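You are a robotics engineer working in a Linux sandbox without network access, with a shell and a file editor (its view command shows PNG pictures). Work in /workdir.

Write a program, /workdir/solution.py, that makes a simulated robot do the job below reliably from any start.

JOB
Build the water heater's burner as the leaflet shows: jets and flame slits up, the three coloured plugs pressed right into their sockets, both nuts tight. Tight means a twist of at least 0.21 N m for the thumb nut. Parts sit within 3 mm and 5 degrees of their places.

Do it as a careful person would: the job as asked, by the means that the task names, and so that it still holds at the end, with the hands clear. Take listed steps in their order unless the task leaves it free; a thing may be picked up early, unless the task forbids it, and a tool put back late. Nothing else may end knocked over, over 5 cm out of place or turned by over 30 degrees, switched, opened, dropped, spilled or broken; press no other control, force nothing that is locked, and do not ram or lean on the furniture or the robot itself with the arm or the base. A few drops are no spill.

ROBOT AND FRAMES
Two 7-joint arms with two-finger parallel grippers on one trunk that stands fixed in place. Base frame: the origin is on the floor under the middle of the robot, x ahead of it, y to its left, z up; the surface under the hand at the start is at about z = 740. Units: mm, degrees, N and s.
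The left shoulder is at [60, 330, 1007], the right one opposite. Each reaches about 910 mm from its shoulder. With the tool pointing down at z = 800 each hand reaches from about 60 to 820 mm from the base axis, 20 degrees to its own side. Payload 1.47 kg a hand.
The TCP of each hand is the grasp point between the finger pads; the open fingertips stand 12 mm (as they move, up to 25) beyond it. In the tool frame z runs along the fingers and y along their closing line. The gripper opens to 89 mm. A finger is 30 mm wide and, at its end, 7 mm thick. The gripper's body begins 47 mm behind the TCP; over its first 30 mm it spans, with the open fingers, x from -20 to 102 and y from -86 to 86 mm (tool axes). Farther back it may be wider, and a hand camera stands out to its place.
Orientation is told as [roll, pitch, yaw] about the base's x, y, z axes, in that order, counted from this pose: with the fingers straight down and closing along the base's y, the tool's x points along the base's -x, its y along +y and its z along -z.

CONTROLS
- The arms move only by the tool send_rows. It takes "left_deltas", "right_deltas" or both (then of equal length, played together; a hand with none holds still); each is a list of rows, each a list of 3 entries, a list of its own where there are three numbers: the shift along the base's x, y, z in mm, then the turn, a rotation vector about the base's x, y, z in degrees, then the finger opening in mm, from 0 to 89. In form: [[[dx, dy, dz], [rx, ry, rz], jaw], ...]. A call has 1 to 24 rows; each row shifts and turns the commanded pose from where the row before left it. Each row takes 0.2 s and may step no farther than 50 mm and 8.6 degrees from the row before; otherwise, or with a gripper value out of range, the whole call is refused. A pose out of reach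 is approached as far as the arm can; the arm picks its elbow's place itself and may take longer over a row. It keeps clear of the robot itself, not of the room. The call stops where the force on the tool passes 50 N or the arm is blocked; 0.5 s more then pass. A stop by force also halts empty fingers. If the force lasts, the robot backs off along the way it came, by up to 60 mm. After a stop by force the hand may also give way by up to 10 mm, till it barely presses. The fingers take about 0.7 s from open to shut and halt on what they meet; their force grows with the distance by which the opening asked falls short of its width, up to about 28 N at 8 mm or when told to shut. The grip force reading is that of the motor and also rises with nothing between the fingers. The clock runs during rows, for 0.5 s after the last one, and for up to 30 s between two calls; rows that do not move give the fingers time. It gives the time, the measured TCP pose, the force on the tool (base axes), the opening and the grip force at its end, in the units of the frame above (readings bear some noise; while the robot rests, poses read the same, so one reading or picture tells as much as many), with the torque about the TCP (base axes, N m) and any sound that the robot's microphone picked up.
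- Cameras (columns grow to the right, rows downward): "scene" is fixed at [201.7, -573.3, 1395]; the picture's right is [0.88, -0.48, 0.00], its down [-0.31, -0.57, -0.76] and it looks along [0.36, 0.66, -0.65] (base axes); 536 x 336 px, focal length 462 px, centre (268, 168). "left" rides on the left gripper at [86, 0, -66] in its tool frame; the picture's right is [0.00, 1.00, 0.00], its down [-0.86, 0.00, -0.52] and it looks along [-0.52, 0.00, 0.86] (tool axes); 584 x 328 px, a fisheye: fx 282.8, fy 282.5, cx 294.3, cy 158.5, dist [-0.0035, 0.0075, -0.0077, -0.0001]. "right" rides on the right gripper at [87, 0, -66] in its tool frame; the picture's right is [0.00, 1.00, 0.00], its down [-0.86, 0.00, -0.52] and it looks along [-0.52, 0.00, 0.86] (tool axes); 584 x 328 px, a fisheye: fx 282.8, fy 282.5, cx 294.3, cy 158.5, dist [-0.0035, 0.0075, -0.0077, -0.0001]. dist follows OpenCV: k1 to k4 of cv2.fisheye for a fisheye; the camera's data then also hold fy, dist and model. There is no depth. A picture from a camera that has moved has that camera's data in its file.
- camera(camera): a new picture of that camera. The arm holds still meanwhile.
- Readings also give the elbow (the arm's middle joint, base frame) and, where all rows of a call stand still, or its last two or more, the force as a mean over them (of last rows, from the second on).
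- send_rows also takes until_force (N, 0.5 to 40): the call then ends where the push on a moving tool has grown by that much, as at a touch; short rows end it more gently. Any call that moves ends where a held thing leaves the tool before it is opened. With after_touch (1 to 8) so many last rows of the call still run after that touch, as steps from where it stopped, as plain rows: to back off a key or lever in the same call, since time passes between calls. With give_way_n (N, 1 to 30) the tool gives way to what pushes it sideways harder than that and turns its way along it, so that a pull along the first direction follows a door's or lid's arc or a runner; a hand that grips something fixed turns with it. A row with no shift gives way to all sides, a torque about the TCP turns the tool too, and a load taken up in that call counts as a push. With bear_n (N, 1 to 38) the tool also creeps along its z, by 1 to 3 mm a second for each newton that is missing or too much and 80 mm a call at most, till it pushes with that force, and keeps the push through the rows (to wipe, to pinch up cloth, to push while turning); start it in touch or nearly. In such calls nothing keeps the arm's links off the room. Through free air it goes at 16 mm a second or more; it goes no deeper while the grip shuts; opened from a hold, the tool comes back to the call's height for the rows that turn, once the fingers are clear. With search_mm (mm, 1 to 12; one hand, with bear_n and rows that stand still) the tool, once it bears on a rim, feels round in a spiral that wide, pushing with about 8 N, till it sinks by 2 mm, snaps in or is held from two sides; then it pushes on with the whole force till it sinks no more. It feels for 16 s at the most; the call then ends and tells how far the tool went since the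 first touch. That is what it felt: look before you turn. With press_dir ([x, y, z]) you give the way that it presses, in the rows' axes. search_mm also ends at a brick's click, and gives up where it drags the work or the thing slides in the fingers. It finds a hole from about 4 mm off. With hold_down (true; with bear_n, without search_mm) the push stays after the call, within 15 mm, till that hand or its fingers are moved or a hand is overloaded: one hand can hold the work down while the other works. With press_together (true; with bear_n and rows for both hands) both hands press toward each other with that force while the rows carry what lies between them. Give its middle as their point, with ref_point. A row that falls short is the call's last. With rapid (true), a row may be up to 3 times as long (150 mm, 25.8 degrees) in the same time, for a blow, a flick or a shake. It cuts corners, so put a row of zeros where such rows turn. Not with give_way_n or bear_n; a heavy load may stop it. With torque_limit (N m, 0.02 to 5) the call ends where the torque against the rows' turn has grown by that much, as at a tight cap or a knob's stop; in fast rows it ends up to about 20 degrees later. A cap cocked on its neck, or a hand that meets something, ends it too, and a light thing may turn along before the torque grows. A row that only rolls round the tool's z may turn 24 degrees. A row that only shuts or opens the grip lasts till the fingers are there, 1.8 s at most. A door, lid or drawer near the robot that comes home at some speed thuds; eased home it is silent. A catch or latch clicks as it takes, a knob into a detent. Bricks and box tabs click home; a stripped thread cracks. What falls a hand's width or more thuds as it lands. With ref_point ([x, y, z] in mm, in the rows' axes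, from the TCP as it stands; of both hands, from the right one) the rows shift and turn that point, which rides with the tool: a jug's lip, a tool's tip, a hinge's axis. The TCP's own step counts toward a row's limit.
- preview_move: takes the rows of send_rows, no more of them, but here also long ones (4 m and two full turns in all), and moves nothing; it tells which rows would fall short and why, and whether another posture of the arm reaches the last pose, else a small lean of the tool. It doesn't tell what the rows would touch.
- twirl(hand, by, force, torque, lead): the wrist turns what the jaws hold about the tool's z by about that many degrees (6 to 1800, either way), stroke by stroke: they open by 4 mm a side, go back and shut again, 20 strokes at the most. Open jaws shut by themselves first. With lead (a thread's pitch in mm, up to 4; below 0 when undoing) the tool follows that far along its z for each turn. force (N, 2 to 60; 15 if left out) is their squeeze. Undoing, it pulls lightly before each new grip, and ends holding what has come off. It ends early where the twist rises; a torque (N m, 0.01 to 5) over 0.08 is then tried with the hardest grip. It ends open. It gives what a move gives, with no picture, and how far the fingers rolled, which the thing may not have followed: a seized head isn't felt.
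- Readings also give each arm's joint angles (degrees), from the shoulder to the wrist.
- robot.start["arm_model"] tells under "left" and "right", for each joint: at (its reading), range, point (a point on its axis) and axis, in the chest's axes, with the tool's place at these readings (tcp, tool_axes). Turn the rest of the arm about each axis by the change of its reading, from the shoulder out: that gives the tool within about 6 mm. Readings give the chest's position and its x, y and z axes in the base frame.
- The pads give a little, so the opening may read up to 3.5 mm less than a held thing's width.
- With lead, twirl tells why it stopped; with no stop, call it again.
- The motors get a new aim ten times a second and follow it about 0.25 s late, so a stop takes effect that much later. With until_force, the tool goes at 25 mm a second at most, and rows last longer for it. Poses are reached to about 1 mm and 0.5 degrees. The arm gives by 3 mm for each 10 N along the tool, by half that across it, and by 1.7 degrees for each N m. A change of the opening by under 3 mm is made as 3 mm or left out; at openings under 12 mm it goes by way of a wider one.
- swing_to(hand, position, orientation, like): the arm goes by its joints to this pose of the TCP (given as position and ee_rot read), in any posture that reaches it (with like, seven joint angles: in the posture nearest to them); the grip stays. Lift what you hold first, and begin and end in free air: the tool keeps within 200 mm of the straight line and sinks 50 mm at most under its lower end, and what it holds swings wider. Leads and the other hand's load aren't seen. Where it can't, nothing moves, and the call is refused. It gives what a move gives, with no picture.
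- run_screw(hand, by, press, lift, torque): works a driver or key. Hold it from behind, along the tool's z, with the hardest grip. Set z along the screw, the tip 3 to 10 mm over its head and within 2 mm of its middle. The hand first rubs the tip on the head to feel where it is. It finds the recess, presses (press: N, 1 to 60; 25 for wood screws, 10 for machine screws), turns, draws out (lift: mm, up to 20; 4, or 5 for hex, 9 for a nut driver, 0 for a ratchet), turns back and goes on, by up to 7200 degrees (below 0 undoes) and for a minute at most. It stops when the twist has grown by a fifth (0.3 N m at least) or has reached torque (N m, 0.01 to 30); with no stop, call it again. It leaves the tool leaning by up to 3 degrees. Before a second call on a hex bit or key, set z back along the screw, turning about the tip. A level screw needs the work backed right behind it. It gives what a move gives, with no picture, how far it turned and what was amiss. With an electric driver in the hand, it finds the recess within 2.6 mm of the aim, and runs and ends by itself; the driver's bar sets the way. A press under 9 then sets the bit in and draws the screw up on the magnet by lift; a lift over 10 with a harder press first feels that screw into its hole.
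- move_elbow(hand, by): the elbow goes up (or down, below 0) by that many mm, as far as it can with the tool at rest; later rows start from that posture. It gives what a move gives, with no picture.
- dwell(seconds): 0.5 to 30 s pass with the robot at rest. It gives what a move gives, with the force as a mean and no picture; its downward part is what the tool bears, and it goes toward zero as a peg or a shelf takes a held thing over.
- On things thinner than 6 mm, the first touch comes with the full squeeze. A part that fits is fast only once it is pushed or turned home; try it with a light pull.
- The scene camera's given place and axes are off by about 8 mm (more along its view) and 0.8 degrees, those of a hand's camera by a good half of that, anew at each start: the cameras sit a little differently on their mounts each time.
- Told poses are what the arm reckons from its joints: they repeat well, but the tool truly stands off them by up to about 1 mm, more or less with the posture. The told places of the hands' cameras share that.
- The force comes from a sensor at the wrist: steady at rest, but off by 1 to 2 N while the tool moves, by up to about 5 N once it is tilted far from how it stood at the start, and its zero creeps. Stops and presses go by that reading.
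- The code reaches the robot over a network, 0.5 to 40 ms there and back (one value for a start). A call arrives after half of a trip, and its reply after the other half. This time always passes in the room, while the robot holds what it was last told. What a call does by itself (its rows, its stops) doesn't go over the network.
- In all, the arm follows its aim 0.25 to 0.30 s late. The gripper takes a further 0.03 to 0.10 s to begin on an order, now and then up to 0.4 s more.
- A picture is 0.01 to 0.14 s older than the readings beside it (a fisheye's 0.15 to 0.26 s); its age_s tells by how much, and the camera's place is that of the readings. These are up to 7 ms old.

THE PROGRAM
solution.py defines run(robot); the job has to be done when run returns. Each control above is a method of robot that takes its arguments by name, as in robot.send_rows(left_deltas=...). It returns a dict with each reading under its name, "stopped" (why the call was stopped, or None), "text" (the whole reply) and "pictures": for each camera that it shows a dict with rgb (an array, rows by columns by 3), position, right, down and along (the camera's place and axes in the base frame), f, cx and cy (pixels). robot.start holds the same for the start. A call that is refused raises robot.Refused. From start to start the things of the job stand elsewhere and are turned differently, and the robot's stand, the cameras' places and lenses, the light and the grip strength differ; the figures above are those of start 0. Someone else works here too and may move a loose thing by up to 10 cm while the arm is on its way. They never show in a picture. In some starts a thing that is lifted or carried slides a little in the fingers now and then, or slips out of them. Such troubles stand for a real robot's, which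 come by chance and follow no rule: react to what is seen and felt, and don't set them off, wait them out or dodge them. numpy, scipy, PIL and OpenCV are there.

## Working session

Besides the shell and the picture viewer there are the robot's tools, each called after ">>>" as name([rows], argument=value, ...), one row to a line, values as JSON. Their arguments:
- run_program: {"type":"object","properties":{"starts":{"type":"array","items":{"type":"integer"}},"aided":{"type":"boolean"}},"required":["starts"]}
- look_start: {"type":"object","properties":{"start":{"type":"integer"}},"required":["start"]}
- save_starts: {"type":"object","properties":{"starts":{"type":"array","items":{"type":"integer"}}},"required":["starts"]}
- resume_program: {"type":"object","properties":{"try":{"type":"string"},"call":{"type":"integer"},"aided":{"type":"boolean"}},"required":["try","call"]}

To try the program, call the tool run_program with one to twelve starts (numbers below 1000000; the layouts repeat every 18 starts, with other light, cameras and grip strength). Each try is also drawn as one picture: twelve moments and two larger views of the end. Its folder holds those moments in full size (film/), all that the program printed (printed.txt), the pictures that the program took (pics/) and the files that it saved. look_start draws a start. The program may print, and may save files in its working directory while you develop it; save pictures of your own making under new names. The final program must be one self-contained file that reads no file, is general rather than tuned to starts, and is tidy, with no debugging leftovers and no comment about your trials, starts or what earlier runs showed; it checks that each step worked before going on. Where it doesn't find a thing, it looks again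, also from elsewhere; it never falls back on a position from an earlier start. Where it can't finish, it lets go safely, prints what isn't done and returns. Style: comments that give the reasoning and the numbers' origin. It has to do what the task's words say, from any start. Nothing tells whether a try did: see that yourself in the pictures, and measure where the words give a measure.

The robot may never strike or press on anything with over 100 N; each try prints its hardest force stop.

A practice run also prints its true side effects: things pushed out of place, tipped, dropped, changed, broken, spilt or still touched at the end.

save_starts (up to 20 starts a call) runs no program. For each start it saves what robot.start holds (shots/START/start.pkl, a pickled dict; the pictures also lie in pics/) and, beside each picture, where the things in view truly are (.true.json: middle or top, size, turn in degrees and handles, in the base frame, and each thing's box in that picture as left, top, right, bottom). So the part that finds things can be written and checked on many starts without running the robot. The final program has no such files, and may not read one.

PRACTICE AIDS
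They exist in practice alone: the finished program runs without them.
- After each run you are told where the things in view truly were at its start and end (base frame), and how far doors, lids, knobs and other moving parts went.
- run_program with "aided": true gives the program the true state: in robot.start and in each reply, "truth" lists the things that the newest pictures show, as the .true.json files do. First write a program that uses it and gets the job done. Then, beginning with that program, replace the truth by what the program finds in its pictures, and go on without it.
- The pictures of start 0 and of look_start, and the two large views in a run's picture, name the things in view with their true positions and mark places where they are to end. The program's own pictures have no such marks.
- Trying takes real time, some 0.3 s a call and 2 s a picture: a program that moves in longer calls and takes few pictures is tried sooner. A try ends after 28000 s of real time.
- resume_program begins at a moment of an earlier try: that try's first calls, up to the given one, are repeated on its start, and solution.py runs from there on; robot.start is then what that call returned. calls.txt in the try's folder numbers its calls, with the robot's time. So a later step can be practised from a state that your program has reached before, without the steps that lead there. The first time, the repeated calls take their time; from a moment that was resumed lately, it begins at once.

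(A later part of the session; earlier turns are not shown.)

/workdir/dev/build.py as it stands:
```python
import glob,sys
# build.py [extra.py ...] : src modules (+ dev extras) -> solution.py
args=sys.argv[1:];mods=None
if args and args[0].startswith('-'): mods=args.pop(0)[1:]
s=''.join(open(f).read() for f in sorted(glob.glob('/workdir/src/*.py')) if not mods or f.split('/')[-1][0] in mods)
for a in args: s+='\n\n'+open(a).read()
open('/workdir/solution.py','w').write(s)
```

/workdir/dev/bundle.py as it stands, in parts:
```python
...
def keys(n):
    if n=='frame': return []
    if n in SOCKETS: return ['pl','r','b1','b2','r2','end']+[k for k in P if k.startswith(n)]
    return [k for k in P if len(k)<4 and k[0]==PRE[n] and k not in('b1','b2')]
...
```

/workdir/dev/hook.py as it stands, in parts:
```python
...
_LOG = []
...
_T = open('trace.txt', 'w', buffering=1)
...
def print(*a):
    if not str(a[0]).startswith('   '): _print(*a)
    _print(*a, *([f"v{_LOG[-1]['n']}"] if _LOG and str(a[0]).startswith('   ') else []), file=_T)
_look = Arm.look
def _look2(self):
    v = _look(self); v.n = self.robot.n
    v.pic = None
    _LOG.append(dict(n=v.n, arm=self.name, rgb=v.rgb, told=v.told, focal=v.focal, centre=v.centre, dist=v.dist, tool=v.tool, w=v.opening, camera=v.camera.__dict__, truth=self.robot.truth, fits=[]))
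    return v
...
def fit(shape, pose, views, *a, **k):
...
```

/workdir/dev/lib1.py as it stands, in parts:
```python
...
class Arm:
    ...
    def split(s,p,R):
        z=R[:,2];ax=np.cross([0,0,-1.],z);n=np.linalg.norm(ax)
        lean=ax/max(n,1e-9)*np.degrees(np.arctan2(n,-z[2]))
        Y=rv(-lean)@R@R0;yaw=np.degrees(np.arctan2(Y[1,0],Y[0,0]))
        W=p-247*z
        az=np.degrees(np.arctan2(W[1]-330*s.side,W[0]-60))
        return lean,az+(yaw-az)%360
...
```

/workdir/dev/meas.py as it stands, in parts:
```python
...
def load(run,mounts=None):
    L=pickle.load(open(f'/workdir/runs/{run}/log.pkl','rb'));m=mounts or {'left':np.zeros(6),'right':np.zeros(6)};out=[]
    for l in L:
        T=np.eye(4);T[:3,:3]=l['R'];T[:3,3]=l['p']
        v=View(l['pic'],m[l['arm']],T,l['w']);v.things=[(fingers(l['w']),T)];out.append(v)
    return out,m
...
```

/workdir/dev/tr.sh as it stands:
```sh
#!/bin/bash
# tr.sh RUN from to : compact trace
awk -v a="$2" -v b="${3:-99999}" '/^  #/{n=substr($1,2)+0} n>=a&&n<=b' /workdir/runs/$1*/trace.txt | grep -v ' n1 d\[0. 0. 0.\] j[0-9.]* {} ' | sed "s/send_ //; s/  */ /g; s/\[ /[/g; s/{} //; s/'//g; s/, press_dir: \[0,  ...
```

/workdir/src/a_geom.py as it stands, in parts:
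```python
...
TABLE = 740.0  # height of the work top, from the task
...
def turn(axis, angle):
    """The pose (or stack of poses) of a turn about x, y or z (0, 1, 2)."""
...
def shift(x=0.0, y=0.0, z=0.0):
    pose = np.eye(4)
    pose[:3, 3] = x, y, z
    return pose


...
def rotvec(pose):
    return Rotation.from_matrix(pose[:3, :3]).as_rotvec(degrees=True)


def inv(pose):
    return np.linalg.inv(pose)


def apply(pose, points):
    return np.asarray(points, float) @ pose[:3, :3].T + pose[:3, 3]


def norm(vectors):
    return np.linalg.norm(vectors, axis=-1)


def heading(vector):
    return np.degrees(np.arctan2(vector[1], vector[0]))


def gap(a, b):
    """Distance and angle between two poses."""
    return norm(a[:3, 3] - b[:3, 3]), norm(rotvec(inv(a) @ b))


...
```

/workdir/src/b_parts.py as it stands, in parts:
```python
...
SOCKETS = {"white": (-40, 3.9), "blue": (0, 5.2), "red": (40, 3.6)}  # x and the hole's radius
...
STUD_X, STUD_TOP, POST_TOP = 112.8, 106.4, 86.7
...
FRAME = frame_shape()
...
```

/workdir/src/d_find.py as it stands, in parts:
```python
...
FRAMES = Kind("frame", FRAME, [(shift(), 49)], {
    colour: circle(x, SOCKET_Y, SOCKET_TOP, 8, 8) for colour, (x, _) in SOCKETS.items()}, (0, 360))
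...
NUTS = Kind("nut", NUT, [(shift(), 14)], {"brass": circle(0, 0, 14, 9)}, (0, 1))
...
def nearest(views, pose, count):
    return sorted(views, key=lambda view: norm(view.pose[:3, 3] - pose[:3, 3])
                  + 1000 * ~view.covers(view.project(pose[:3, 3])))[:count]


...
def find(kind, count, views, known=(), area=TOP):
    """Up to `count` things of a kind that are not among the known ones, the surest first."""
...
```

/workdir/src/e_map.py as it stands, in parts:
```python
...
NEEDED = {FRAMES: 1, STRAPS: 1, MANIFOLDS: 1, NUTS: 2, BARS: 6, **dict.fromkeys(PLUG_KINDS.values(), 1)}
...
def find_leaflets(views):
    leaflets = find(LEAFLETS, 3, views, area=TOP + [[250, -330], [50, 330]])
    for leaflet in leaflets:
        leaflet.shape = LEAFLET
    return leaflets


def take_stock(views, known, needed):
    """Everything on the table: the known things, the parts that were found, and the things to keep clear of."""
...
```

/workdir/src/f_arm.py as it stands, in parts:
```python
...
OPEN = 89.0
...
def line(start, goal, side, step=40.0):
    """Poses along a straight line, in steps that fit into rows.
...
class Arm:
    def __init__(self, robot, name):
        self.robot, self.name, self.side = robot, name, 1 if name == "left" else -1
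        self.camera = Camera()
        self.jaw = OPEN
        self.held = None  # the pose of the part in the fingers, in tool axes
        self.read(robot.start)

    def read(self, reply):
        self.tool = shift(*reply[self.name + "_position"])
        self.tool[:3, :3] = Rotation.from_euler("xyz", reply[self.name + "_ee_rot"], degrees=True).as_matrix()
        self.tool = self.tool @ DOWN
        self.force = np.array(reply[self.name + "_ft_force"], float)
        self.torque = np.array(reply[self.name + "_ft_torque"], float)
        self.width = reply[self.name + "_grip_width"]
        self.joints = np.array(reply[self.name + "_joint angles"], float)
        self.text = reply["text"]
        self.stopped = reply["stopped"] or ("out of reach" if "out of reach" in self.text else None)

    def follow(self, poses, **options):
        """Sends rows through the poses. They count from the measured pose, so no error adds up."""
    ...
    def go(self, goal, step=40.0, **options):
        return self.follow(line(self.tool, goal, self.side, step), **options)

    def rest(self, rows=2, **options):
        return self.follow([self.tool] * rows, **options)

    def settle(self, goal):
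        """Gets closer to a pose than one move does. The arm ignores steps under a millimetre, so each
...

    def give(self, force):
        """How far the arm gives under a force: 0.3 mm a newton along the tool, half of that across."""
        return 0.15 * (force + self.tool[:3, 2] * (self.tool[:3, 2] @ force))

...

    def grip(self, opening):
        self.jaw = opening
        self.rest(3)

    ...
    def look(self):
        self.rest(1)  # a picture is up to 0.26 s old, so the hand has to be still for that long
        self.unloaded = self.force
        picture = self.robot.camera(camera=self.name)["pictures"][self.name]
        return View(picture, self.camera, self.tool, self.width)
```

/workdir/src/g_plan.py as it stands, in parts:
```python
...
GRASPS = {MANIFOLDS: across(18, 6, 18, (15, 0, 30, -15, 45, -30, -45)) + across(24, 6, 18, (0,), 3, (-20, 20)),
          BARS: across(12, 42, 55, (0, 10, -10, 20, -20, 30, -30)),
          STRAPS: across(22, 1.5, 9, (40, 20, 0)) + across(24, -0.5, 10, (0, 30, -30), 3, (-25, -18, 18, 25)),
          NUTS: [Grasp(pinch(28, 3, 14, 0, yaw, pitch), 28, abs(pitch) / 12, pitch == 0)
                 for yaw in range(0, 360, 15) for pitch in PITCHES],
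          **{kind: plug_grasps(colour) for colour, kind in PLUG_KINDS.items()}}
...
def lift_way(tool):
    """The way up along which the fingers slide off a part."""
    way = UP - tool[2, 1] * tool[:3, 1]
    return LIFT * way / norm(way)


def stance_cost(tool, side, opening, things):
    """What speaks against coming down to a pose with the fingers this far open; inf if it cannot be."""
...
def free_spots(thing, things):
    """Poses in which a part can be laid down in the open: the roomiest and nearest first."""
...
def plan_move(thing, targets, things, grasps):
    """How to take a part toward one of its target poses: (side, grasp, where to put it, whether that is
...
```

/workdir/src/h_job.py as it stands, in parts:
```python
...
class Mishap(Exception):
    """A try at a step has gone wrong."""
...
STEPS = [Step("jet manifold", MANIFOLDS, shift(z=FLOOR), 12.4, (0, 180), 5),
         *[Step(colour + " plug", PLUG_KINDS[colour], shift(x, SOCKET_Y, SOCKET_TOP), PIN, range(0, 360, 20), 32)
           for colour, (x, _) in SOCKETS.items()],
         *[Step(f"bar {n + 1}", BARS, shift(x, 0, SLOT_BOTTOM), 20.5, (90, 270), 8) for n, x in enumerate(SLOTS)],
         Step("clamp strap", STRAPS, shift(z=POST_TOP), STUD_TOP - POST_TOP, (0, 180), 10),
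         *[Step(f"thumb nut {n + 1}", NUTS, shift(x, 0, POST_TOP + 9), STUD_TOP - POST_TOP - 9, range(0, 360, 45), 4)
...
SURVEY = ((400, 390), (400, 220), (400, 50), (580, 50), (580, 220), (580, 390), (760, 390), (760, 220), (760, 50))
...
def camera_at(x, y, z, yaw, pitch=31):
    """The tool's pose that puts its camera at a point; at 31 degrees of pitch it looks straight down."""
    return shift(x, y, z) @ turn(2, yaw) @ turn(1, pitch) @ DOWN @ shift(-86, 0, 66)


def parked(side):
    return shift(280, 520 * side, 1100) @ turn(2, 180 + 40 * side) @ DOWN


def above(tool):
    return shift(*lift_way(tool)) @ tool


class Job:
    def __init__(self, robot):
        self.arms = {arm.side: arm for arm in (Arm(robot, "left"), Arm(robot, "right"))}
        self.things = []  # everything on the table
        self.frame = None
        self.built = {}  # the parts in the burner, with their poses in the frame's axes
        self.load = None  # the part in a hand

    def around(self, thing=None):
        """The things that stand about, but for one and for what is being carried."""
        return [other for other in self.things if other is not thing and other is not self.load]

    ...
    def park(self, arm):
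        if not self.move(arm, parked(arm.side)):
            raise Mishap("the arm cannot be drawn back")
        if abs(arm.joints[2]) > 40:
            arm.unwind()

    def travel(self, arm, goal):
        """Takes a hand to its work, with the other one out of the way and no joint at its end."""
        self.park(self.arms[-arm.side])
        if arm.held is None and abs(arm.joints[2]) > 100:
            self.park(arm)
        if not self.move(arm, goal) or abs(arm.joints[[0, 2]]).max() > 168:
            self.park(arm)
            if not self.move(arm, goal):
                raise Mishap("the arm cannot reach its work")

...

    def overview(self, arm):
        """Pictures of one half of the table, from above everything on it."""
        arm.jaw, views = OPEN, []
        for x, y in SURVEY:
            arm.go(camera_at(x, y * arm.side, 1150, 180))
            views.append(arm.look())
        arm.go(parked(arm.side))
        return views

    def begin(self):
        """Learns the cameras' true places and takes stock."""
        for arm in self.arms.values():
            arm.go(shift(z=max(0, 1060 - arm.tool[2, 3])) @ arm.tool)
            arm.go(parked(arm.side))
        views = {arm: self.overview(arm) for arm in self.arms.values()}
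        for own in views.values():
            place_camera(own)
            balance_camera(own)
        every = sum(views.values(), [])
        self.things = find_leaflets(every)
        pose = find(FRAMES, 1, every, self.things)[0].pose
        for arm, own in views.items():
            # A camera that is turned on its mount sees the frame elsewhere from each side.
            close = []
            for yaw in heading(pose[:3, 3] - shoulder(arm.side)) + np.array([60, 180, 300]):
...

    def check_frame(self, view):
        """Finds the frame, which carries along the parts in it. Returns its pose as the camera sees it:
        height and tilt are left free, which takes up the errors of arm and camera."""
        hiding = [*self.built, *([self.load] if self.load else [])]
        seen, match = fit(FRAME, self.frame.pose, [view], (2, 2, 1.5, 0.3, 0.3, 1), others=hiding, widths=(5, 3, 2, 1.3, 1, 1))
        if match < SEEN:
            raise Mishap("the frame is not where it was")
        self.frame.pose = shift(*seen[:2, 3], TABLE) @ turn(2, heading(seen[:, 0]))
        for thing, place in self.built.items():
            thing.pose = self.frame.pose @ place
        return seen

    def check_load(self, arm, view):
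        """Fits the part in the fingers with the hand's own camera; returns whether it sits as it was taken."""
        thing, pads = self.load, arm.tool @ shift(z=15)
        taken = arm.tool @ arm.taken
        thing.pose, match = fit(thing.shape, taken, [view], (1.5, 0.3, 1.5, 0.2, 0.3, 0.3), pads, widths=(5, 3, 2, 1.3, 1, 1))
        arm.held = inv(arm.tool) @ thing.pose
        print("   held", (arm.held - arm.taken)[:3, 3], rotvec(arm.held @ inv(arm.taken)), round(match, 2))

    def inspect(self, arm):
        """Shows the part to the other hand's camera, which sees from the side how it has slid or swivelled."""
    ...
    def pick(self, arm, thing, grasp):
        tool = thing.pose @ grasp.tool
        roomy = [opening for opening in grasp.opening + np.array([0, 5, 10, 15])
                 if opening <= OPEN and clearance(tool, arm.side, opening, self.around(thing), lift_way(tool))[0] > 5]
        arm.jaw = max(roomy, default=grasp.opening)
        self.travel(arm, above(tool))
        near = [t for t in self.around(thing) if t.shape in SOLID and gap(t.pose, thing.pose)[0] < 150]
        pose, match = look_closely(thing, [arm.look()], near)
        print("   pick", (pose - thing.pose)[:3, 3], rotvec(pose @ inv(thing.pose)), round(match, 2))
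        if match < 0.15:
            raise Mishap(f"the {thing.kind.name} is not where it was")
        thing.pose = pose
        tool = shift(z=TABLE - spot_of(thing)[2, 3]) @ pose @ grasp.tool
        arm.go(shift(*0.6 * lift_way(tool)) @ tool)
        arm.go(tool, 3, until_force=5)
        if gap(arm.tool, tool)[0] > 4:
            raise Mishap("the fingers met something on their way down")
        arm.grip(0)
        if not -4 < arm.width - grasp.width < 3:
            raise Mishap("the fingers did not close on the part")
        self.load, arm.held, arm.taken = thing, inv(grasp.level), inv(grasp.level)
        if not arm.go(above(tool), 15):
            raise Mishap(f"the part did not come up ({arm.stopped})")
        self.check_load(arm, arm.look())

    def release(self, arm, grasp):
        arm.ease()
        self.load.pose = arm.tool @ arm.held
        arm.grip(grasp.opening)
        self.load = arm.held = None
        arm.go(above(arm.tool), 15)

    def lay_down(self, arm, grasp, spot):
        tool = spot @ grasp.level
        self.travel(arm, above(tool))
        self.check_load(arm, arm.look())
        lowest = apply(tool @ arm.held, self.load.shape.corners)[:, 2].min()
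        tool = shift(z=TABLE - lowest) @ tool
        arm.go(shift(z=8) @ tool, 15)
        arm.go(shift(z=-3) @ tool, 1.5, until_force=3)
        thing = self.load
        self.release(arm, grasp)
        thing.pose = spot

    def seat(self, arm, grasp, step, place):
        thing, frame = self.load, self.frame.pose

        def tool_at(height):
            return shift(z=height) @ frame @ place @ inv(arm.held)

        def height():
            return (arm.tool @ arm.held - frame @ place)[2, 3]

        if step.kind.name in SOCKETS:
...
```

```bash
cd /workdir && cat runs/020*/calls.txt | sed -n '455,470p' | cut -c1-600; cat runs/020*/printed.txt | head -30; dev/tr.sh 020 149 164 300
```

```text
455 739.7 s send_rows
456 740.9 s send_rows
457 742.1 s send_rows
458 743.3 s send_rows
459 745.7 s send_rows
460 746.6 s send_rows
461 747.6 s send_rows
462 808.1 s twirl
463 809.2 s send_rows
464 810.6 s send_rows
465 815.1 s send_rows
466 815.9 s send_rows
467 815.9 s camera
468 816.8 s send_rows
469 819.6 s send_rows
470 821.2 s send_rows
jet manifold
white plug
blue plug
red plug
bar 1
bar 2
bar 3
bar 4
bar 5
bar 6
clamp strap
thumb nut 1
thumb nut 2
rm)
    ~~~~~~~~^^^^^
  File "solution.py", line 1082, in park
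    if not self.move(arm, parked(arm.side)):
           ~~~~~~~~~^^^^^^^^^^^^^^^^^^^^^^^
  File "solution.py", line 1076, in move
    raise Mishap("there is no free way for the hand")
<run_path>.Mishap: there is no free way for the hand

real s 495
 #150 r n1 d[0.1 -0.2 -4.9] j0.0 -> p[479.9 108.3 831.4] F[0.4 -0.1 0.5] T[0.06, 0.08, -0.03] w14.8 
 #151 r n3 d[0. -0.2 0.2] j0.0 -> p[479.3 107.6 831.5] F[0.6 -0.1 0.3] T[0.03, 0.09, -0.03] w14.8 
 #152 r n3 d[0.3 0.2 0.1] j0.0 -> p[479.6 108.1 831.7] F[0.5 -0.1 0.2] T[0.04, 0.08, -0.03] w14.8 
 #153 r n3 d[0.2 -0.1 -0.1] j0.0 -> p[479.5 107.9 831.5] F[0.4 -0.2 0.3] T[0.05, 0.06, -0.02] w14.8 
 #154 r n3 d[0.2 0. 0.1] j0.0 -> p[480.4 108. 831.5] F[0.5 0.1 0.2] T[0.01, 0.07, -0.02] w14.8 
 #155 r n3 d[-0.2 -0. 0.1] j0.0 -> p[479.9 108.1 831.6] F[0.4 -0.5 0.3] T[0.08, 0.08, -0.01] w14.8 
 #156 r n14 d[0. 0. -20.4] j0.0 {until_force: 7} -> p[480.1 107. 821.1] F[1.6 0.5 -2.3] T[0.14, 0.08, 0.02] w14.8 the force on the tool changed by as much as was asked; the commanded pose n
 touch (0, 0) 7.0 [0.1 -0.9] v149
 #157 r n17 d[1.5 -1.8 -16.6] j0.0 {until_force: 32} -> p[480.4 107.7 817. ] F[-7.6 -5. 18. ] T[-0.39, 0.05, -0.24] w14.8 q[47 49 18 75 -51 82 -48]
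 height 3.1 v149
 #158 r n2 d[-2.5 0.4 5.1] j0.0 -> p[480.2 107.4 817. ] F[0.4 -0.8 8.6] T[-0.1, -0.05, -0.03] w14.8 
 #159 r n2 d[-0.4 0.4 2.3] j0.0 -> p[480.2 107.4 817.1] F[1.8 -0.4 5.8] T[-0.05, -0.04, 0.0] w14.8 
 #160 r n2 d[0. 0.3 1.5] j0.0 -> p[480.2 107.3 817.1] F[3.1 0.5 2.6] T[0.04, -0.04, 0.03] w14.8 
 #161 r n2 d[0.4 0.2 0.5] j0.0 -> p[480.2 107.4 817.1] F[1.7 -0.2 3.2] T[0.01, 0.0, 0.0] w14.8 
 #162 r n3 d[0. 0. 0.] j23.0 -> p[479. 107.3 815.3] F[0.6 -0.1 0.4] T[0.03, 0.1, -0.04] w22.8 
 #163 r n4 d[0.2 0.1 50. ] j23.0 -> p[478.6 107.5 865. ] F[0.8 0. 0.2] T[0.02, 0.11, -0.06] w22.8 
blue plug
 #164 r n16 d[-91.3 -137.3 -44.8] j23.0 -> p[387. -29.9 820.2] F[-0.3 0.5 -0.3] T[-0.05, -0.01, 0.01] w22.8 q[-12 23 40 125 29 53 -127]
```

View /workdir/runs/020_start12/film.png

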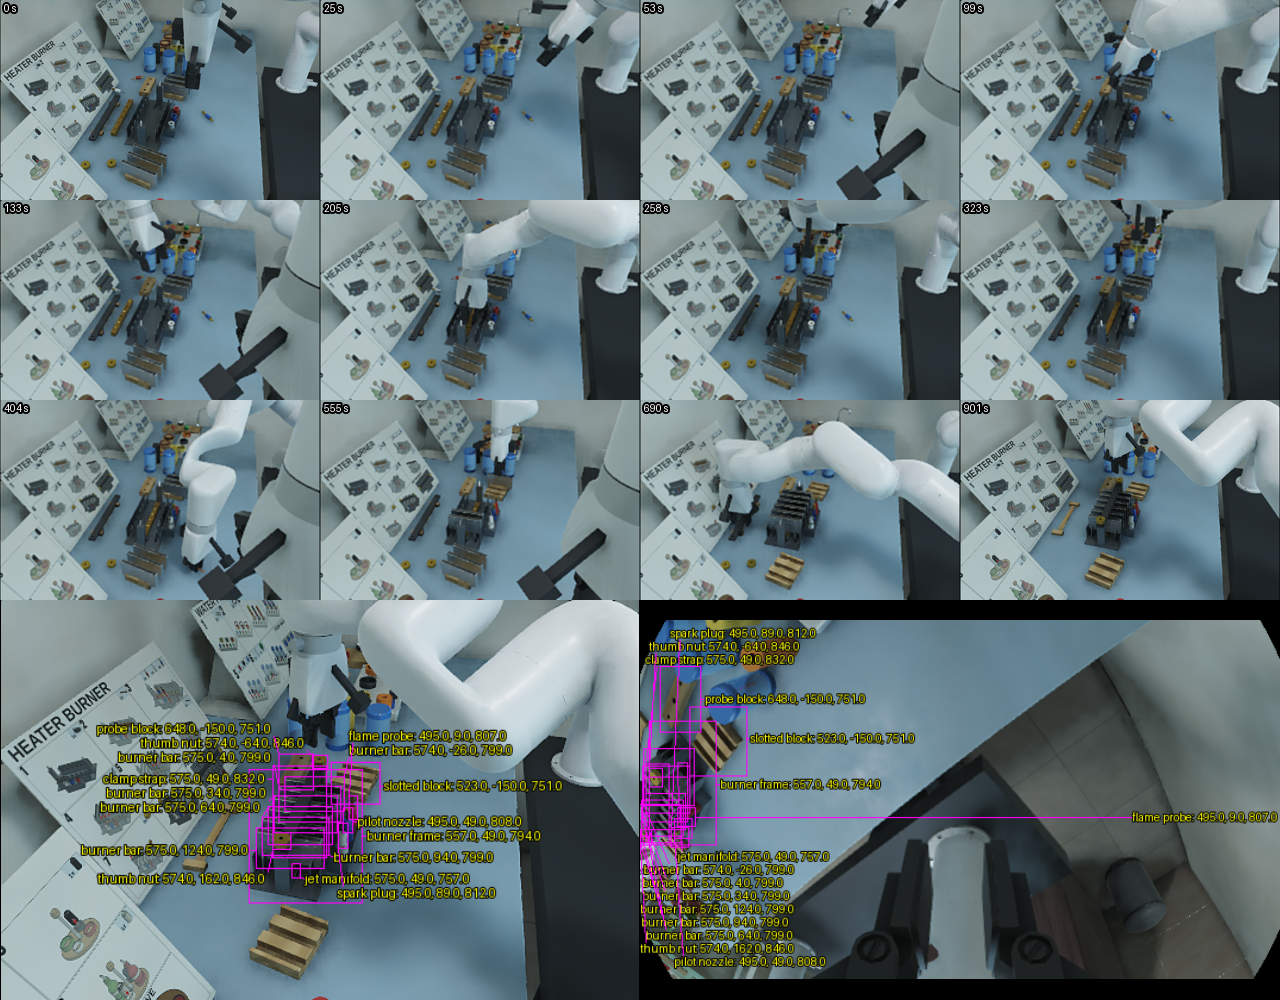

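```bash
cd /workdir && cat > solution.py <<'E'
def run(robot):
    for i in range(5):
        r = robot.twirl(hand='left', by=1800, force=20, torque=0.3, lead=1.0)
        print([l for l in r['text'].split('\n') if not l.startswith(('right_','chest','left_joint','left_elbow'))], r['stopped'], [k for k in r.keys() if not k.startswith(('left','right'))])
        if 'rolled' in r['text'] and float(r.get('fingers rolled', 999)) < 300: break
E
```

```text
(no output)
```

>>> resume_program(try="020_start12", call=462, aided=true)

```text
start 12: the program ran to its end; ended at 902 s after 2 calls; force stops 0; side effects: none; picture: runs/021_start12/film.png
truly, at the start (base frame, mm): burner frame middle [555.0, 50.0, 794.0], turned -90.0 degrees; jet manifold middle [682.0, 54.0, 753.0], turned -89.0 degrees; burner bar middle [539.0, 297.0, 775.0], turned -101.0 degrees; burner bar middle [532.0, 263.0, 775.0], turned -101.0 degrees; burner bar middle [526.0, 230.0, 775.0], turned -101.0 degrees; burner bar middle [527.0, -116.0, 775.0], turned -96.0 degrees; burner bar middle [523.0, -150.0, 775.0], turned -96.0 degrees; burner bar middle [520.0, -184.0, 775.0], turned -96.0 degrees; clamp strap middle [739.0, 72.0, 756.0], turned -88.0 degrees; thumb nut middle [710.0, 290.0, 747.0], turned -73.0 degrees; thumb nut middle [637.0, 264.0, 747.0], turned 80.0 degrees; pilot nozzle middle [384.0, -27.0, 747.0], turned -46.0 degrees; spark plug middle [757.0, -92.0, 748.0], turned 159.0 degrees; flame probe middle [714.0, -210.0, 747.0], turned 31.0 degrees; slotted block middle [523.0, -150.0, 751.0], turned -96.0 degrees; filter housing middle [503.0, -300.0, 793.0], turned 90.0 degrees
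truly, at the end (base frame, mm): burner frame middle [557.0, 49.0, 794.0], turned -90.0 degrees; jet manifold middle [575.0, 49.0, 757.0], turned 90.0 degrees; burner bar middle [574.0, -26.0, 799.0], turned -90.0 degrees; burner bar middle [575.0, 4.0, 799.0], turned -90.0 degrees; burner bar middle [575.0, 34.0, 799.0], turned -90.0 degrees; burner bar middle [575.0, 124.0, 799.0], turned -90.0 degrees; burner bar middle [575.0, 94.0, 799.0], turned -90.0 degrees; burner bar middle [575.0, 64.0, 799.0], turned -90.0 degrees; clamp strap middle [575.0, 49.0, 832.0], turned 90.0 degrees; thumb nut middle [710.0, 290.0, 747.0], turned -73.0 degrees; thumb nut middle [574.0, 162.0, 843.0], turned -41.0 degrees; pilot nozzle middle [495.0, 49.0, 808.0], turned 174.0 degrees; spark plug middle [495.0, 89.0, 812.0], turned 118.0 degrees; flame probe middle [495.0, 9.0, 807.0], turned 140.0 degrees; slotted block middle [532.0, 263.0, 751.0], turned -101.0 degrees; strap rest middle [740.0, 72.0, 746.0], turned -88.0 degrees
['t: 867.8', 'left_position: [573.9, 161.8, 866.4]', 'left_ee_rot: [0.8, 0.0, -30.0]', 'left_ft_force: [0.4, -0.7, -0.4]', 'left_mean force: [0.66, -0.91, -0.5]', 'left_ft_torque: [0.1, 0.05, 0.0]', 'left_grip_width: 39.2', 'left_gripper_force: 0.0', 'fingers rolled: 940.0', 'strokes: 6'] None ['stopped', 'text', 't', 'chest position', 'chest axes', 'fingers rolled', 'strokes', 'truth', 'pictures']
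['t: 902.4', 'left_position: [574.1, 161.5, 866.2]', 'left_ee_rot: [-0.3, -0.6, 116.3]', 'left_ft_force: [0.2, -0.5, -0.6]', 'left_mean force: [0.34, -0.49, -0.59]', 'left_ft_torque: [0.08, 0.02, 0.01]', 'left_grip_width: 39.2', 'left_gripper_force: 0.1', 'fingers rolled: 245.0', 'strokes: 4', 'stopped: the twist at the wrist rose to the torque asked for'] the twist at the wrist rose to the torque asked for ['stopped', 'text', 't', 'chest position', 'chest axes', 'fingers rolled', 'strokes', 'truth', 'pictures']
```

```bash
cd /workdir && grep -n -B1 -A4 "heard" runs/020*/trace.txt | sed "s/send_ //; s/  */ /g; s/\[ /[/g; s/{} //; s/'//g" | cut -c1-260; dev/tr.sh 020 360 367 220; grep -h "heard" runs/*/trace.txt | sort | uniq -c
```

```text
264- #262 r n18 d[2.1 -1.2 -17.1] j0.0 {until_force: 32} -> p[477.7 19.7 813.8] F[-5.2 -4. 15. ] T[-0.18, 0.01, -0.14] w14.8 q[41 27 12 113 -61 53 -53]
265: heard: snap
266- height -0.5 v258
267- #263 r n2 d[-2.3 0.1 4.4] j0.0 -> p[477.7 19.5 813.9] F[1.4 -0.6 6.5] T[-0.03, -0.02, -0.03] w14.8 
268- #264 r n2 d[-0.2 0.2 1.7] j0.0 -> p[477.7 19.4 813.9] F[2.3 0.2 4.2] T[0.02, -0.03, 0.02] w14.8 
269- #265 r n2 d[0.1 0.2 1. ] j0.0 -> p[477.6 19.5 813.9] F[3.1 -0.4 3. ] T[0.04, -0.04, 0.04] w14.8 
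 #361 l n1 d[1.1 -0.3 -3.5] j0.0 -> p[575.2 34.1 862.9] F[0.6 -0.4 -0.7] T[0.05, 0.09, 0.01] w12.0 
 #362 l n18 d[0. 0. -26.7] j0.0 {until_force: 7} -> p[574.4 33.7 845.1] F[-0.2 -0.1 0.1] T[0.11, 0.11, 0.03] w12.0 the force on the tool changed by as much as was asked; the commanded pose n q[60 37 -38 94 25 57 14]
 touch (0, 0) 5.9 [-0.7 -0.7] v360
 #363 l n11 d[0. 0. -10.3] j0.0 {until_force: 8} -> p[574.4 33.7 844.7] F[0.3 -0.5 -0.9] T[0.07, 0.1, 0.01] w12.0 the force on the tool changed by as much as was asked; the commanded pose n
 height 5.5 v360
 #364 l n3 d[0. 0. 0.] j20.0 -> p[575.4 34.3 844.6] F[0.6 -0.4 -0.2] T[0.05, 0.09, 0.01] w20.0 
 #365 l n4 d[0. -0.2 50. ] j20.0 -> p[574.7 33.9 894.8] F[0.3 -0.8 -0.4] T[0.12, 0.04, 0.01] w20.0 
bar 5
 #366 l n8 d[-42.6 229.5 -29.6] j20.0 -> p[532.5 263.8 865.2] F[0.5 -0.7 0. ] T[0.11, 0.08, 0.01] w20.0 
 pick [-0.1 -0. 0.1] [0. 0. -0.] 0.31 v368
      1       heard: snap
      1       heard: snap | stops so far: 1, the hardest at 50 N | stopped in row 4 (right hand): the force on the tool passed its limit at 50 N (the readings are from after the stop); the commanded pose is now the measured one
```

```bash
cd /workdir && python3 - <<'E'
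import re
f=open('src/f_arm.py').read()
f=f.replace('''        self.held = None  # the pose of the part in the fingers, in tool axes
        self.read(robot.start)
''','''        self.held = self.taken = None  # the part in the fingers, in tool axes: as last seen and as taken
        self.heard = ""
        self.read(robot.start)
        self.unloaded = self.force  # the force reading in free air
''')
f=f.replace('''        self.torque = np.array(reply[self.name + "_ft_torque"], float)
''','')
f=f.replace('''        self.text = reply["text"]
        self.stopped = reply["stopped"] or ("out of reach" if "out of reach" in self.text else None)
''','''        self.stopped = reply["stopped"] or ("out of reach" if "out of reach" in reply["text"] else None)
        self.heard += "".join(line for line in reply["text"].split("\\n") if line.startswith("heard"))
''')
a=f.index('    def give(self');b=f.index('    def grip(self')
f=f[:a]+'''    def press(self, newtons):
        """Pushes straight down with a force, and gives way to what pushes sideways. With no force it
        takes a push back, so that the arm does not spring when the fingers let go."""
        for _ in range(8):
            excess = self.force - self.unloaded - [0, 0, newtons]
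            if norm(excess) < 3:
                break
            # The arm gives by 0.3 mm a newton along the tool and by half of that across; the pads add to it.
            way = 0.18 * (excess + self.tool[:3, 2] * (self.tool[:3, 2] @ excess))
            self.follow([shift(*share * way) @ self.tool for share in (1 / 3, 2 / 3, 1, 1)])

    def roll_to(self, angle):
        """Turns the last joint to an angle."""
        sweep = angle - self.joints[6]
        self.follow([self.tool @ turn(2, a) for a in np.linspace(0, sweep, int(abs(sweep) / 8) + 2)[1:]])

'''+f[b:]
open('src/f_arm.py','w').write(f)

h=open('src/h_job.py').read()
h=h.replace('''    def travel(self, arm, goal):''','''    def retreat(self, arm):
        """Gets a hand out of whatever it has run into: it rises till there is a free way back."""
        for _ in range(5):
            try:
                return self.park(arm)
            except Mishap:
                arm.go(above(arm.tool), 10, until_force=15)
        self.park(arm)

    def travel(self, arm, goal):''')
h=h.replace('''    def overview(self, arm):
        """Pictures of one half of the table, from above everything on it."""
        arm.jaw, views = OPEN, []
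        for x, y in SURVEY:
            arm.go(camera_at(x, y * arm.side, 1150, 180))
            views.append(arm.look())
        arm.go(parked(arm.side))
        return views
''','''    def overview(self, arm):
        """Pictures of one half of the table, from above everything on it; each time from other places."""
        arm.jaw, views = OPEN, []
        dx, dy = SURVEY_SHIFTS[self.surveys % len(SURVEY_SHIFTS)]
        for x, y in SURVEY:
            arm.go(camera_at(x + dx, (y + dy) * arm.side, 1150, 180))
            views.append(arm.look())
        arm.go(parked(arm.side))
        return views

    def survey(self):
        """Takes stock anew."""
        self.surveys += 1
        views = [view for arm in self.arms.values() for view in self.overview(arm)]
        known = find_leaflets(views)
        found = find(FRAMES, 1, views, known)
        poses = [self.frame.pose, *[thing.pose for thing in found]]
        pose, match = max((fit(FRAME, pose, nearest(views, pose, 5)) for pose in poses), key=lambda result: result[1])
        print("   survey", [p[:3, 3] for p in poses], pose[:3, 3], match)
        self.set_frame(pose)
        needed = {kind: count - sum(thing.kind is kind for thing in [self.frame, *self.built]) for kind, count in NEEDED.items()}
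        self.things = take_stock(views, [*known, self.frame, *self.built], {k: n for k, n in needed.items() if n})
        print("   stock", [(t.kind.name, t.pose[:3, 3].round().tolist()) for t in self.things if t.kind in NEEDED and t not in self.built])
''')
h=h.replace('''PECKS =''','''SURVEY_SHIFTS = ((0, 0), (-50, 60), (-20, -50))
PECKS =''')
h=h.replace('''        self.load = None  # the part in a hand
''','''        self.load = None  # the part in a hand
        self.surveys = 0
''')
h=h.replace('''        self.frame.pose = shift(*seen[:2, 3], TABLE) @ turn(2, heading(seen[:, 0]))
        for thing, place in self.built.items():
            thing.pose = self.frame.pose @ place
        return seen
''','''        self.set_frame(seen)
        return seen
''')
h=h.replace('''    def check_frame(self, view):
        """Finds the frame, which carries along the parts in it. Returns its pose as the camera sees it:
''','''    def set_frame(self, seen):
        """The frame carries along the parts in it."""
        self.frame.pose = shift(*seen[:2, 3], TABLE) @ turn(2, heading(seen[:, 0]))
        for thing, place in self.built.items():
            thing.pose = self.frame.pose @ place

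    def check_frame(self, view):
        """Finds the frame and returns its pose as the camera sees it:
''')
h=h.replace('''        print("   held", (arm.held - arm.taken)[:3, 3], rotvec(arm.held @ inv(arm.taken)), round(match, 2))
''','''        print("   held", (arm.held - arm.taken)[:3, 3], round(match, 2))
''')
a=h.index('        arm.go(shift(*0.6 * lift_way(tool)) @ tool)')
h=h[:a]+'''        arm.go(shift(*0.6 * lift_way(tool)) @ tool)
        arm.go(tool, 3, until_force=5)
        if gap(arm.tool, tool)[0] > 4:
            raise Mishap("the fingers met something on their way down")
        arm.grip(0)
        if not -4 < arm.width - grasp.width < 3:
            arm.grip(grasp.opening)
            raise Mishap("the fingers did not close on the part")
        self.load, arm.held, arm.taken = thing, inv(grasp.level), inv(grasp.level)
        self.check_load(arm, arm.look())
        if not arm.go(above(tool), 15):
            raise Mishap(f"the part did not come up ({arm.stopped})")
        self.check_load(arm, arm.look())

    def release(self, arm):
        arm.press(0)
        self.load.pose = arm.tool @ arm.held
        arm.grip(min(arm.width + 8, OPEN))
        self.load = arm.held = None
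        arm.go(above(arm.tool), 15)

    def lay_down(self, arm, tool):
        self.travel(arm, above(tool))
        self.check_load(arm, arm.look())
        lowest = apply(tool @ arm.held, self.load.shape.corners)[:, 2].min()
        tool = shift(z=TABLE - lowest) @ tool
        if arm.go(shift(z=6) @ tool, 4, until_force=5):
            arm.go(shift(z=-3) @ tool, 1.5, until_force=3)
        if arm.tool[2, 3] > tool[2, 3] + 8:
            raise Mishap("something lies where the part was to be laid down")
        self.release(arm)

    def put_aside(self, arm):
        """Lays down the part in the fingers, wherever there is room."""
        for spot in free_spots(self.load, self.around()):
            tool = spot @ inv(arm.taken)
            if stance_cost(tool, arm.side, arm.width + 8, self.around()) < 4:
                return self.lay_down(arm, tool)

    def snap_home(self, arm, regrip):
        """Pushes a plug harder and harder till it snaps; a plug that slides in the fingers is taken anew."""
        for _ in range(3):
            for force in (14, 22, 30, 38):
                arm.press(force)
                if "snap" in arm.heard:
                    return
            arm.press(0)
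            arm.grip(arm.width + 8)
            arm.go(regrip)
            arm.grip(0)
        raise Mishap("the plug did not snap home")

    def tighten(self, arm):
        """Runs a nut down its stud. One twirl gives a good two turns, and the thread takes six."""
        arm.press(0)
        for _ in range(6):
            arm.read(arm.robot.twirl(hand=arm.name, by=1800, force=20, torque=0.3, lead=1.0))
            if arm.stopped:
                break

    def confirm(self, arm, thing, place):
        view = arm.look()
        goal = self.check_frame(view) @ place
        pose, match = fit(thing.shape, goal, [view], (2, 2, 3, 2, 2, 2), others=[self.frame, *self.around(thing)][:0] + [self.frame] + [t for t in self.built if t is not thing], widths=(5, 3, 2, 1.3, 1, 1))
        print("   confirm", (pose - goal)[:3, 3], rotvec(pose @ inv(goal)), round(match, 2))

    def seat(self, arm, step, place):
        thing, frame = self.load, self.frame.pose

        def tool_at(height):
            return shift(z=height) @ frame @ place @ inv(arm.held)

        def height():
            return (arm.tool @ arm.held - frame @ place)[2, 3]

        if step.kind.name in SOCKETS:
            self.inspect(arm)
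        self.travel(arm, tool_at(max(STUD_TOP + 25 - apply(place, thing.shape.corners)[:, 2].min(), step.entry + 40)))
        for level in (step.entry + 8, step.entry + 3):
            view = arm.look()
            self.check_load(arm, view)
            frame = self.check_frame(view)
            if not arm.go(tool_at(level), 15):
                raise Mishap(f"the hand was stopped above the burner ({arm.stopped})")
        arm.heard = ""
        for offset in PECKS:
            arm.settle(shift(*offset) @ tool_at(step.entry + 3))
            arm.go(shift(z=-3 - height()) @ arm.tool, 1.5, until_force=7)
            print("   touch", round(height(), 1))
            if height() < step.entry - 3:
                break
            arm.go(shift(z=3) @ arm.tool)
        else:
            raise Mishap("the part did not find its way in")
        wrist = arm.joints[6]
        if step.kind.name in SOCKETS:
            self.snap_home(arm, tool_at(5))
        else:
            arm.press(step.push)
        if step.kind is NUTS:
            self.tighten(arm)
        print("   height", round(height(), 1))
        self.release(arm)
        if step.kind is NUTS:
            arm.roll_to(wrist)
        self.built[thing] = place
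        thing.pose = self.frame.pose @ place
        self.confirm(arm, thing, place)

    def install(self, step):
        for _ in range(4):
            loose = [t for t in self.things if t.kind is step.kind and t not in self.built]
            for thing in sorted(loose, key=lambda t: abs(t.pose[1, 3])):
                targets = [self.frame.pose @ place for place in step.places]
                plan = plan_move(thing, targets, self.around(thing), GRASPS[step.kind])
                if plan:
                    break
            else:
                raise Mishap("there is no way to take the part" if loose else "the part is not to be seen")
            side, grasp, pose, final = plan
            place = inv(self.frame.pose) @ pose
            self.pick(self.arms[side], thing, grasp)
            if final:
                return self.seat(self.arms[side], step, place)
            self.lay_down(self.arms[side], pose @ grasp.level)
            thing.pose = pose
        raise Mishap("the part could not be laid handily")

    def free_hands(self):
        for arm in self.arms.values():
            if arm.held is not None:
                arm.rest(3)
                if arm.width < 1.5:
                    self.load = arm.held = None
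                else:
                    arm.press(0)
                    arm.go(above(arm.tool), 5, until_force=15)
                    self.put_aside(arm)
            self.retreat(arm)

    def complete(self, step):
        for _ in range(3):
            try:
                return self.install(step)
            except Mishap as mishap:
                print(f"{step.name}: {mishap}")
                self.free_hands()
                self.survey()
        raise Mishap("gave up")


def run(robot):
    job = Job(robot)
    job.begin()
    for step in STEPS:
        print("   \\n" + step.name)
        job.complete(step)
    job.free_hands()
'''
open('src/h_job.py','w').write(h)

k=open('dev/hook.py').read()
k=k.replace('''    _LOG.append(dict(''','''    if self.held is not None and self.robot.truth:
        tr = self.robot.truth; tr = tr['things'] if isinstance(tr, dict) else tr
        c = apply(self.tool @ self.held, [0, 0, 0])
        ts = [t for t in tr if t['name'].split()[-1] in ('bar', 'nut', 'strap', 'manifold', 'plug', 'nozzle') or t['name'] == 'flame probe']
        if ts:
            t = min(ts, key=lambda t: norm(np.array(t['centre']) - c - [0, 0, 15]))
            _T.write(f"  tru {t['name']} in tool {apply(inv(self.tool), t['centre'])} size {t.get('size')}\\n")
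    _LOG.append(dict(''')
k=k.replace('''*([f"v{_LOG[-1]['n']}"] if _LOG and str(a[0]).startswith('   ') else [])''','''*([f"v{_LOG[-1]['n']}"] if _LOG and str(a[0]).startswith('   ') and a[0][3] != '\\n' else [])''')
k=k.replace("[-300:]","[-400:]")
open('dev/hook.py','w').write(k)
E
python3 dev/build.py dev/hook.py && python3 -c "import ast;ast.parse(open('/workdir/solution.py').read())"; grep -n "arm.text\|\.torque\|\.ease\|\.give" src/*.py
```

```text
(no output)
```

>>> run_program(starts=[0,1,2,3], aided=true)

```text
start 0: the program ran to its end; ended at 1170 s after 585 calls; force stops 0; side effects: none; picture: runs/022_start0/film.png
truly, at the start (base frame, mm): burner frame middle [482.0, -1.0, 794.0], turned 163.0 degrees; jet manifold middle [677.0, -31.0, 753.0], turned -87.0 degrees; burner bar middle [474.0, 246.0, 775.0], turned -86.0 degrees; burner bar middle [476.0, 212.0, 775.0], turned -86.0 degrees; burner bar middle [479.0, 179.0, 775.0], turned -86.0 degrees; burner bar middle [593.0, -170.0, 775.0], turned -94.0 degrees; burner bar middle [591.0, -204.0, 775.0], turned -94.0 degrees; burner bar middle [588.0, -238.0, 775.0], turned -94.0 degrees; clamp strap middle [791.0, 0.0, 756.0], turned -90.0 degrees; thumb nut middle [586.0, 187.0, 747.0], turned -3.0 degrees; thumb nut middle [685.0, 122.0, 747.0], turned -138.0 degrees; pilot nozzle middle [386.0, -179.0, 747.0], turned 122.0 degrees; spark plug middle [732.0, -26.0, 747.0], turned 60.0 degrees; flame probe middle [493.0, -178.0, 747.0], turned -73.0 degrees; slotted block middle [476.0, 212.0, 751.0], turned -86.0 degrees; vinegar bottle middle [498.0, 360.0, 793.0], turned -90.0 degrees
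truly, at the end (base frame, mm): burner frame middle [481.0, -1.0, 794.0], turned 163.0 degrees; jet manifold middle [475.0, -19.0, 757.0], turned -17.0 degrees; burner bar middle [404.0, 4.0, 799.0], turned 163.0 degrees; burner bar middle [461.0, -14.0, 799.0], turned 163.0 degrees; burner bar middle [518.0, -32.0, 799.0], turned 163.0 degrees; burner bar middle [547.0, -41.0, 799.0], turned -17.0 degrees; burner bar middle [490.0, -23.0, 799.0], turned -17.0 degrees; burner bar middle [432.0, -6.0, 799.0], turned -17.0 degrees; clamp strap middle [475.0, -18.0, 832.0], turned 163.0 degrees; thumb nut middle [368.0, 14.0, 843.0], turned -4.0 degrees; thumb nut middle [584.0, -51.0, 843.0], turned -93.0 degrees; pilot nozzle middle [499.0, 57.0, 807.0], turned 142.0 degrees; spark plug middle [537.0, 46.0, 807.0], turned 147.0 degrees; flame probe middle [460.0, 69.0, 807.0], turned 78.0 degrees; pepper pot middle [388.0, 365.0, 769.0], turned 90.0 degrees; cruet stand middle [448.0, 525.0, 756.0], turned -90.0 degrees
real s 755

start 1: the program ran to its end; ended at 1230 s after 833 calls; force stops 0; side effects: none; picture: runs/022_start1/film.png
truly, at the start (base frame, mm): burner frame middle [552.0, -51.0, 794.0], turned -109.0 degrees; jet manifold middle [743.0, -78.0, 753.0], turned 58.0 degrees; burner bar middle [540.0, 213.0, 775.0], turned -85.0 degrees; burner bar middle [543.0, 179.0, 775.0], turned -85.0 degrees; burner bar middle [546.0, 146.0, 775.0], turned -85.0 degrees; burner bar middle [633.0, -224.0, 775.0], turned -90.0 degrees; burner bar middle [633.0, -258.0, 775.0], turned -90.0 degrees; burner bar middle [633.0, -292.0, 775.0], turned -90.0 degrees; clamp strap middle [841.0, -50.0, 756.0], turned -90.0 degrees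; thumb nut middle [657.0, 288.0, 747.0], turned 1.0 degrees; thumb nut middle [713.0, 58.0, 747.0], turned -78.0 degrees; pilot nozzle middle [823.0, -241.0, 747.0], turned 150.0 degrees; spark plug middle [713.0, -212.0, 747.0], turned 90.0 degrees; flame probe middle [514.0, -263.0, 747.0], turned 146.0 degrees; slotted block middle [543.0, 179.0, 751.0], turned -85.0 degrees; pepper pot middle [438.0, 315.0, 769.0], turned 90.0 degrees
truly, at the end (base frame, mm): burner frame middle [552.0, -51.0, 794.0], turned -109.0 degrees; jet manifold middle [569.0, -57.0, 757.0], turned 71.0 degrees; burner bar middle [573.0, -42.0, 799.0], turned -109.0 degrees; burner bar middle [583.0, -14.0, 799.0], turned -109.0 degrees; burner bar middle [593.0, 14.0, 799.0], turned -109.0 degrees; burner bar middle [564.0, -71.0, 799.0], turned -109.0 degrees; burner bar middle [554.0, -99.0, 799.0], turned -109.0 degrees; burner bar middle [633.0, -292.0, 775.0], turned -90.0 degrees; clamp strap middle [841.0, -50.0, 756.0], turned -90.0 degrees; thumb nut middle [657.0, 288.0, 747.0], turned 1.0 degrees; thumb nut middle [713.0, 58.0, 747.0], turned -78.0 degrees; pilot nozzle middle [494.0, -31.0, 807.0], turned 138.0 degrees; spark plug middle [507.0, 7.0, 807.0], turned 77.0 degrees; flame probe middle [481.0, -69.0, 807.0], turned -138.0 degrees; cruet stand middle [498.0, 475.0, 756.0], turned -90.0 degrees; pepper pot middle [438.0, 315.0, 769.0], turned 90.0 degrees
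bar 2: the bar is not where it was
bar 5: the bar is not where it was
bar 5: the bar is not where it was
bar 6: the bar is not where it was
bar 6: the bar is not where it was
bar 6: there is no way to take the part
Traceback (most recent call last):
  File "solution.py", line 1447, in run
    try: _run(_Robot(robot))
         ~~~~^^^^^^^^^^^^^^^
  File "solution.py", line 1382, in run
    job.complete(step)
    ~~~~~~~~~~~~^^^^^^
  File "solution.py", line 1374, in complete
    raise Mishap("gave up")
<run_path>.Mishap: gave up

real s 857

start 2: the program ran to its end; ended at 962 s after 606 calls; force stops 0; side effects: bn strap is still touched; picture: runs/022_start2/film.png
truly, at the start (base frame, mm): burner frame middle [485.0, -97.0, 794.0], turned -173.0 degrees; jet manifold middle [669.0, -28.0, 753.0], turned -101.0 degrees; burner bar middle [506.0, 125.0, 775.0], turned -86.0 degrees; burner bar middle [508.0, 91.0, 775.0], turned -86.0 degrees; burner bar middle [510.0, 57.0, 775.0], turned -86.0 degrees; burner bar middle [491.0, -244.0, 775.0], turned -69.0 degrees; burner bar middle [503.0, -276.0, 775.0], turned -69.0 degrees; burner bar middle [515.0, -308.0, 775.0], turned -69.0 degrees; clamp strap middle [792.0, -39.0, 756.0], turned -86.0 degrees; thumb nut middle [619.0, 119.0, 747.0], turned 140.0 degrees; thumb nut middle [608.0, 55.0, 747.0], turned -53.0 degrees; pilot nozzle middle [630.0, -321.0, 747.0], turned 72.0 degrees; spark plug middle [779.0, -276.0, 747.0], turned 175.0 degrees; flame probe middle [729.0, -169.0, 747.0], turned 118.0 degrees; filter housing middle [553.0, -400.0, 793.0], turned 90.0 degrees; slotted block middle [503.0, -276.0, 751.0], turned -69.0 degrees
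truly, at the end (base frame, mm): burner frame middle [483.0, -98.0, 794.0], turned -173.0 degrees; jet manifold middle [485.0, -115.0, 757.0], turned -173.0 degrees; burner bar middle [500.0, -113.0, 799.0], turned -173.0 degrees; burner bar middle [530.0, -110.0, 799.0], turned 7.0 degrees; burner bar middle [559.0, -106.0, 799.0], turned -173.0 degrees; burner bar middle [470.0, -117.0, 799.0], turned -173.0 degrees; burner bar middle [440.0, -121.0, 799.0], turned -173.0 degrees; burner bar middle [411.0, -125.0, 799.0], turned -173.0 degrees; clamp strap middle [452.0, 111.0, 864.0], turned 150.0 degrees; thumb nut middle [619.0, 119.0, 747.0], turned 140.0 degrees; thumb nut middle [608.0, 55.0, 747.0], turned -53.0 degrees; pilot nozzle middle [475.0, -37.0, 807.0], turned 124.0 degrees; spark plug middle [515.0, -32.0, 807.0], turned 134.0 degrees; flame probe middle [436.0, -42.0, 807.0], turned 105.0 degrees; slotted block middle [508.0, 91.0, 751.0], turned -86.0 degrees; vinegar bottle middle [498.0, 310.0, 793.0], turned -90.0 degrees
jet manifold: the part did not come up (stopped in row 4 (right hand): the held thing left the tool; the commanded pose is now the measured one)
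clamp strap: the arm cannot be drawn back
m)
    ~~~~~~~~~~~~~~^^^^^
  File "solution.py", line 1263, in put_aside
    return self.lay_down(arm, tool)
           ~~~~~~~~~~~~~^^^^^^^^^^^
  File "solution.py", line 1248, in lay_down
    self.travel(arm, above(tool))
    ~~~~~~~~~~~^^^^^^^^^^^^^^^^^^
  File "solution.py", line 1111, in travel
    raise Mishap("the arm cannot reach its work")
<run_path>.Mishap: the arm cannot reach its work

real s 651

start 3: the program ran to its end; ended at 1089 s after 717 calls; force stops 0; side effects: none; picture: runs/022_start3/film.png
truly, at the start (base frame, mm): burner frame middle [502.0, 25.0, 794.0], turned 8.0 degrees; jet manifold middle [730.0, 50.0, 753.0], turned -90.0 degrees; burner bar middle [536.0, 297.0, 775.0], turned -72.0 degrees; burner bar middle [546.0, 265.0, 775.0], turned -72.0 degrees; burner bar middle [556.0, 232.0, 775.0], turned -72.0 degrees; burner bar middle [528.0, -118.0, 775.0], turned -78.0 degrees; burner bar middle [535.0, -151.0, 775.0], turned -78.0 degrees; burner bar middle [542.0, -184.0, 775.0], turned -78.0 degrees; clamp strap middle [786.0, 58.0, 756.0], turned -95.0 degrees; thumb nut middle [795.0, 306.0, 747.0], turned -2.0 degrees; thumb nut middle [721.0, 206.0, 747.0], turned -66.0 degrees; pilot nozzle middle [685.0, -52.0, 747.0], turned 89.0 degrees; spark plug middle [644.0, -146.0, 747.0], turned -142.0 degrees; flame probe middle [683.0, 58.0, 747.0], turned 132.0 degrees; filter housing middle [553.0, -300.0, 793.0], turned 90.0 degrees; slotted block middle [535.0, -151.0, 751.0], turned -78.0 degrees
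truly, at the end (base frame, mm): burner frame middle [502.0, 25.0, 794.0], turned 8.0 degrees; jet manifold middle [500.0, 43.0, 757.0], turned -173.0 degrees; burner bar middle [536.0, 297.0, 775.0], turned -72.0 degrees; burner bar middle [515.0, 45.0, 799.0], turned 7.0 degrees; burner bar middle [484.0, 41.0, 799.0], turned 7.0 degrees; burner bar middle [425.0, 33.0, 799.0], turned 7.0 degrees; burner bar middle [455.0, 36.0, 799.0], turned 7.0 degrees; burner bar middle [544.0, 49.0, 799.0], turned 8.0 degrees; clamp strap middle [786.0, 58.0, 756.0], turned -95.0 degrees; thumb nut middle [795.0, 306.0, 747.0], turned -2.0 degrees; thumb nut middle [721.0, 206.0, 747.0], turned -66.0 degrees; pilot nozzle middle [510.0, -36.0, 807.0], turned -115.0 degrees; spark plug middle [470.0, -41.0, 807.0], turned -25.0 degrees; flame probe middle [549.0, -31.0, 807.0], turned -85.0 degrees; pepper pot middle [388.0, 415.0, 769.0], turned 90.0 degrees; cruet stand middle [448.0, 575.0, 756.0], turned -90.0 degrees
bar 3: the bar is not where it was
bar 6: the bar is not where it was
bar 6: there is no way to take the part
bar 6: there is no way to take the part
Traceback (most recent call last):
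  File "solution.py", line 1447, in run
    try: _run(_Robot(robot))
         ~~~~^^^^^^^^^^^^^^^
  File "solution.py", line 1382, in run
    job.complete(step)
    ~~~~~~~~~~~~^^^^^^
  File "solution.py", line 1374, in complete
    raise Mishap("gave up")
<run_path>.Mishap: gave up

real s 741
```

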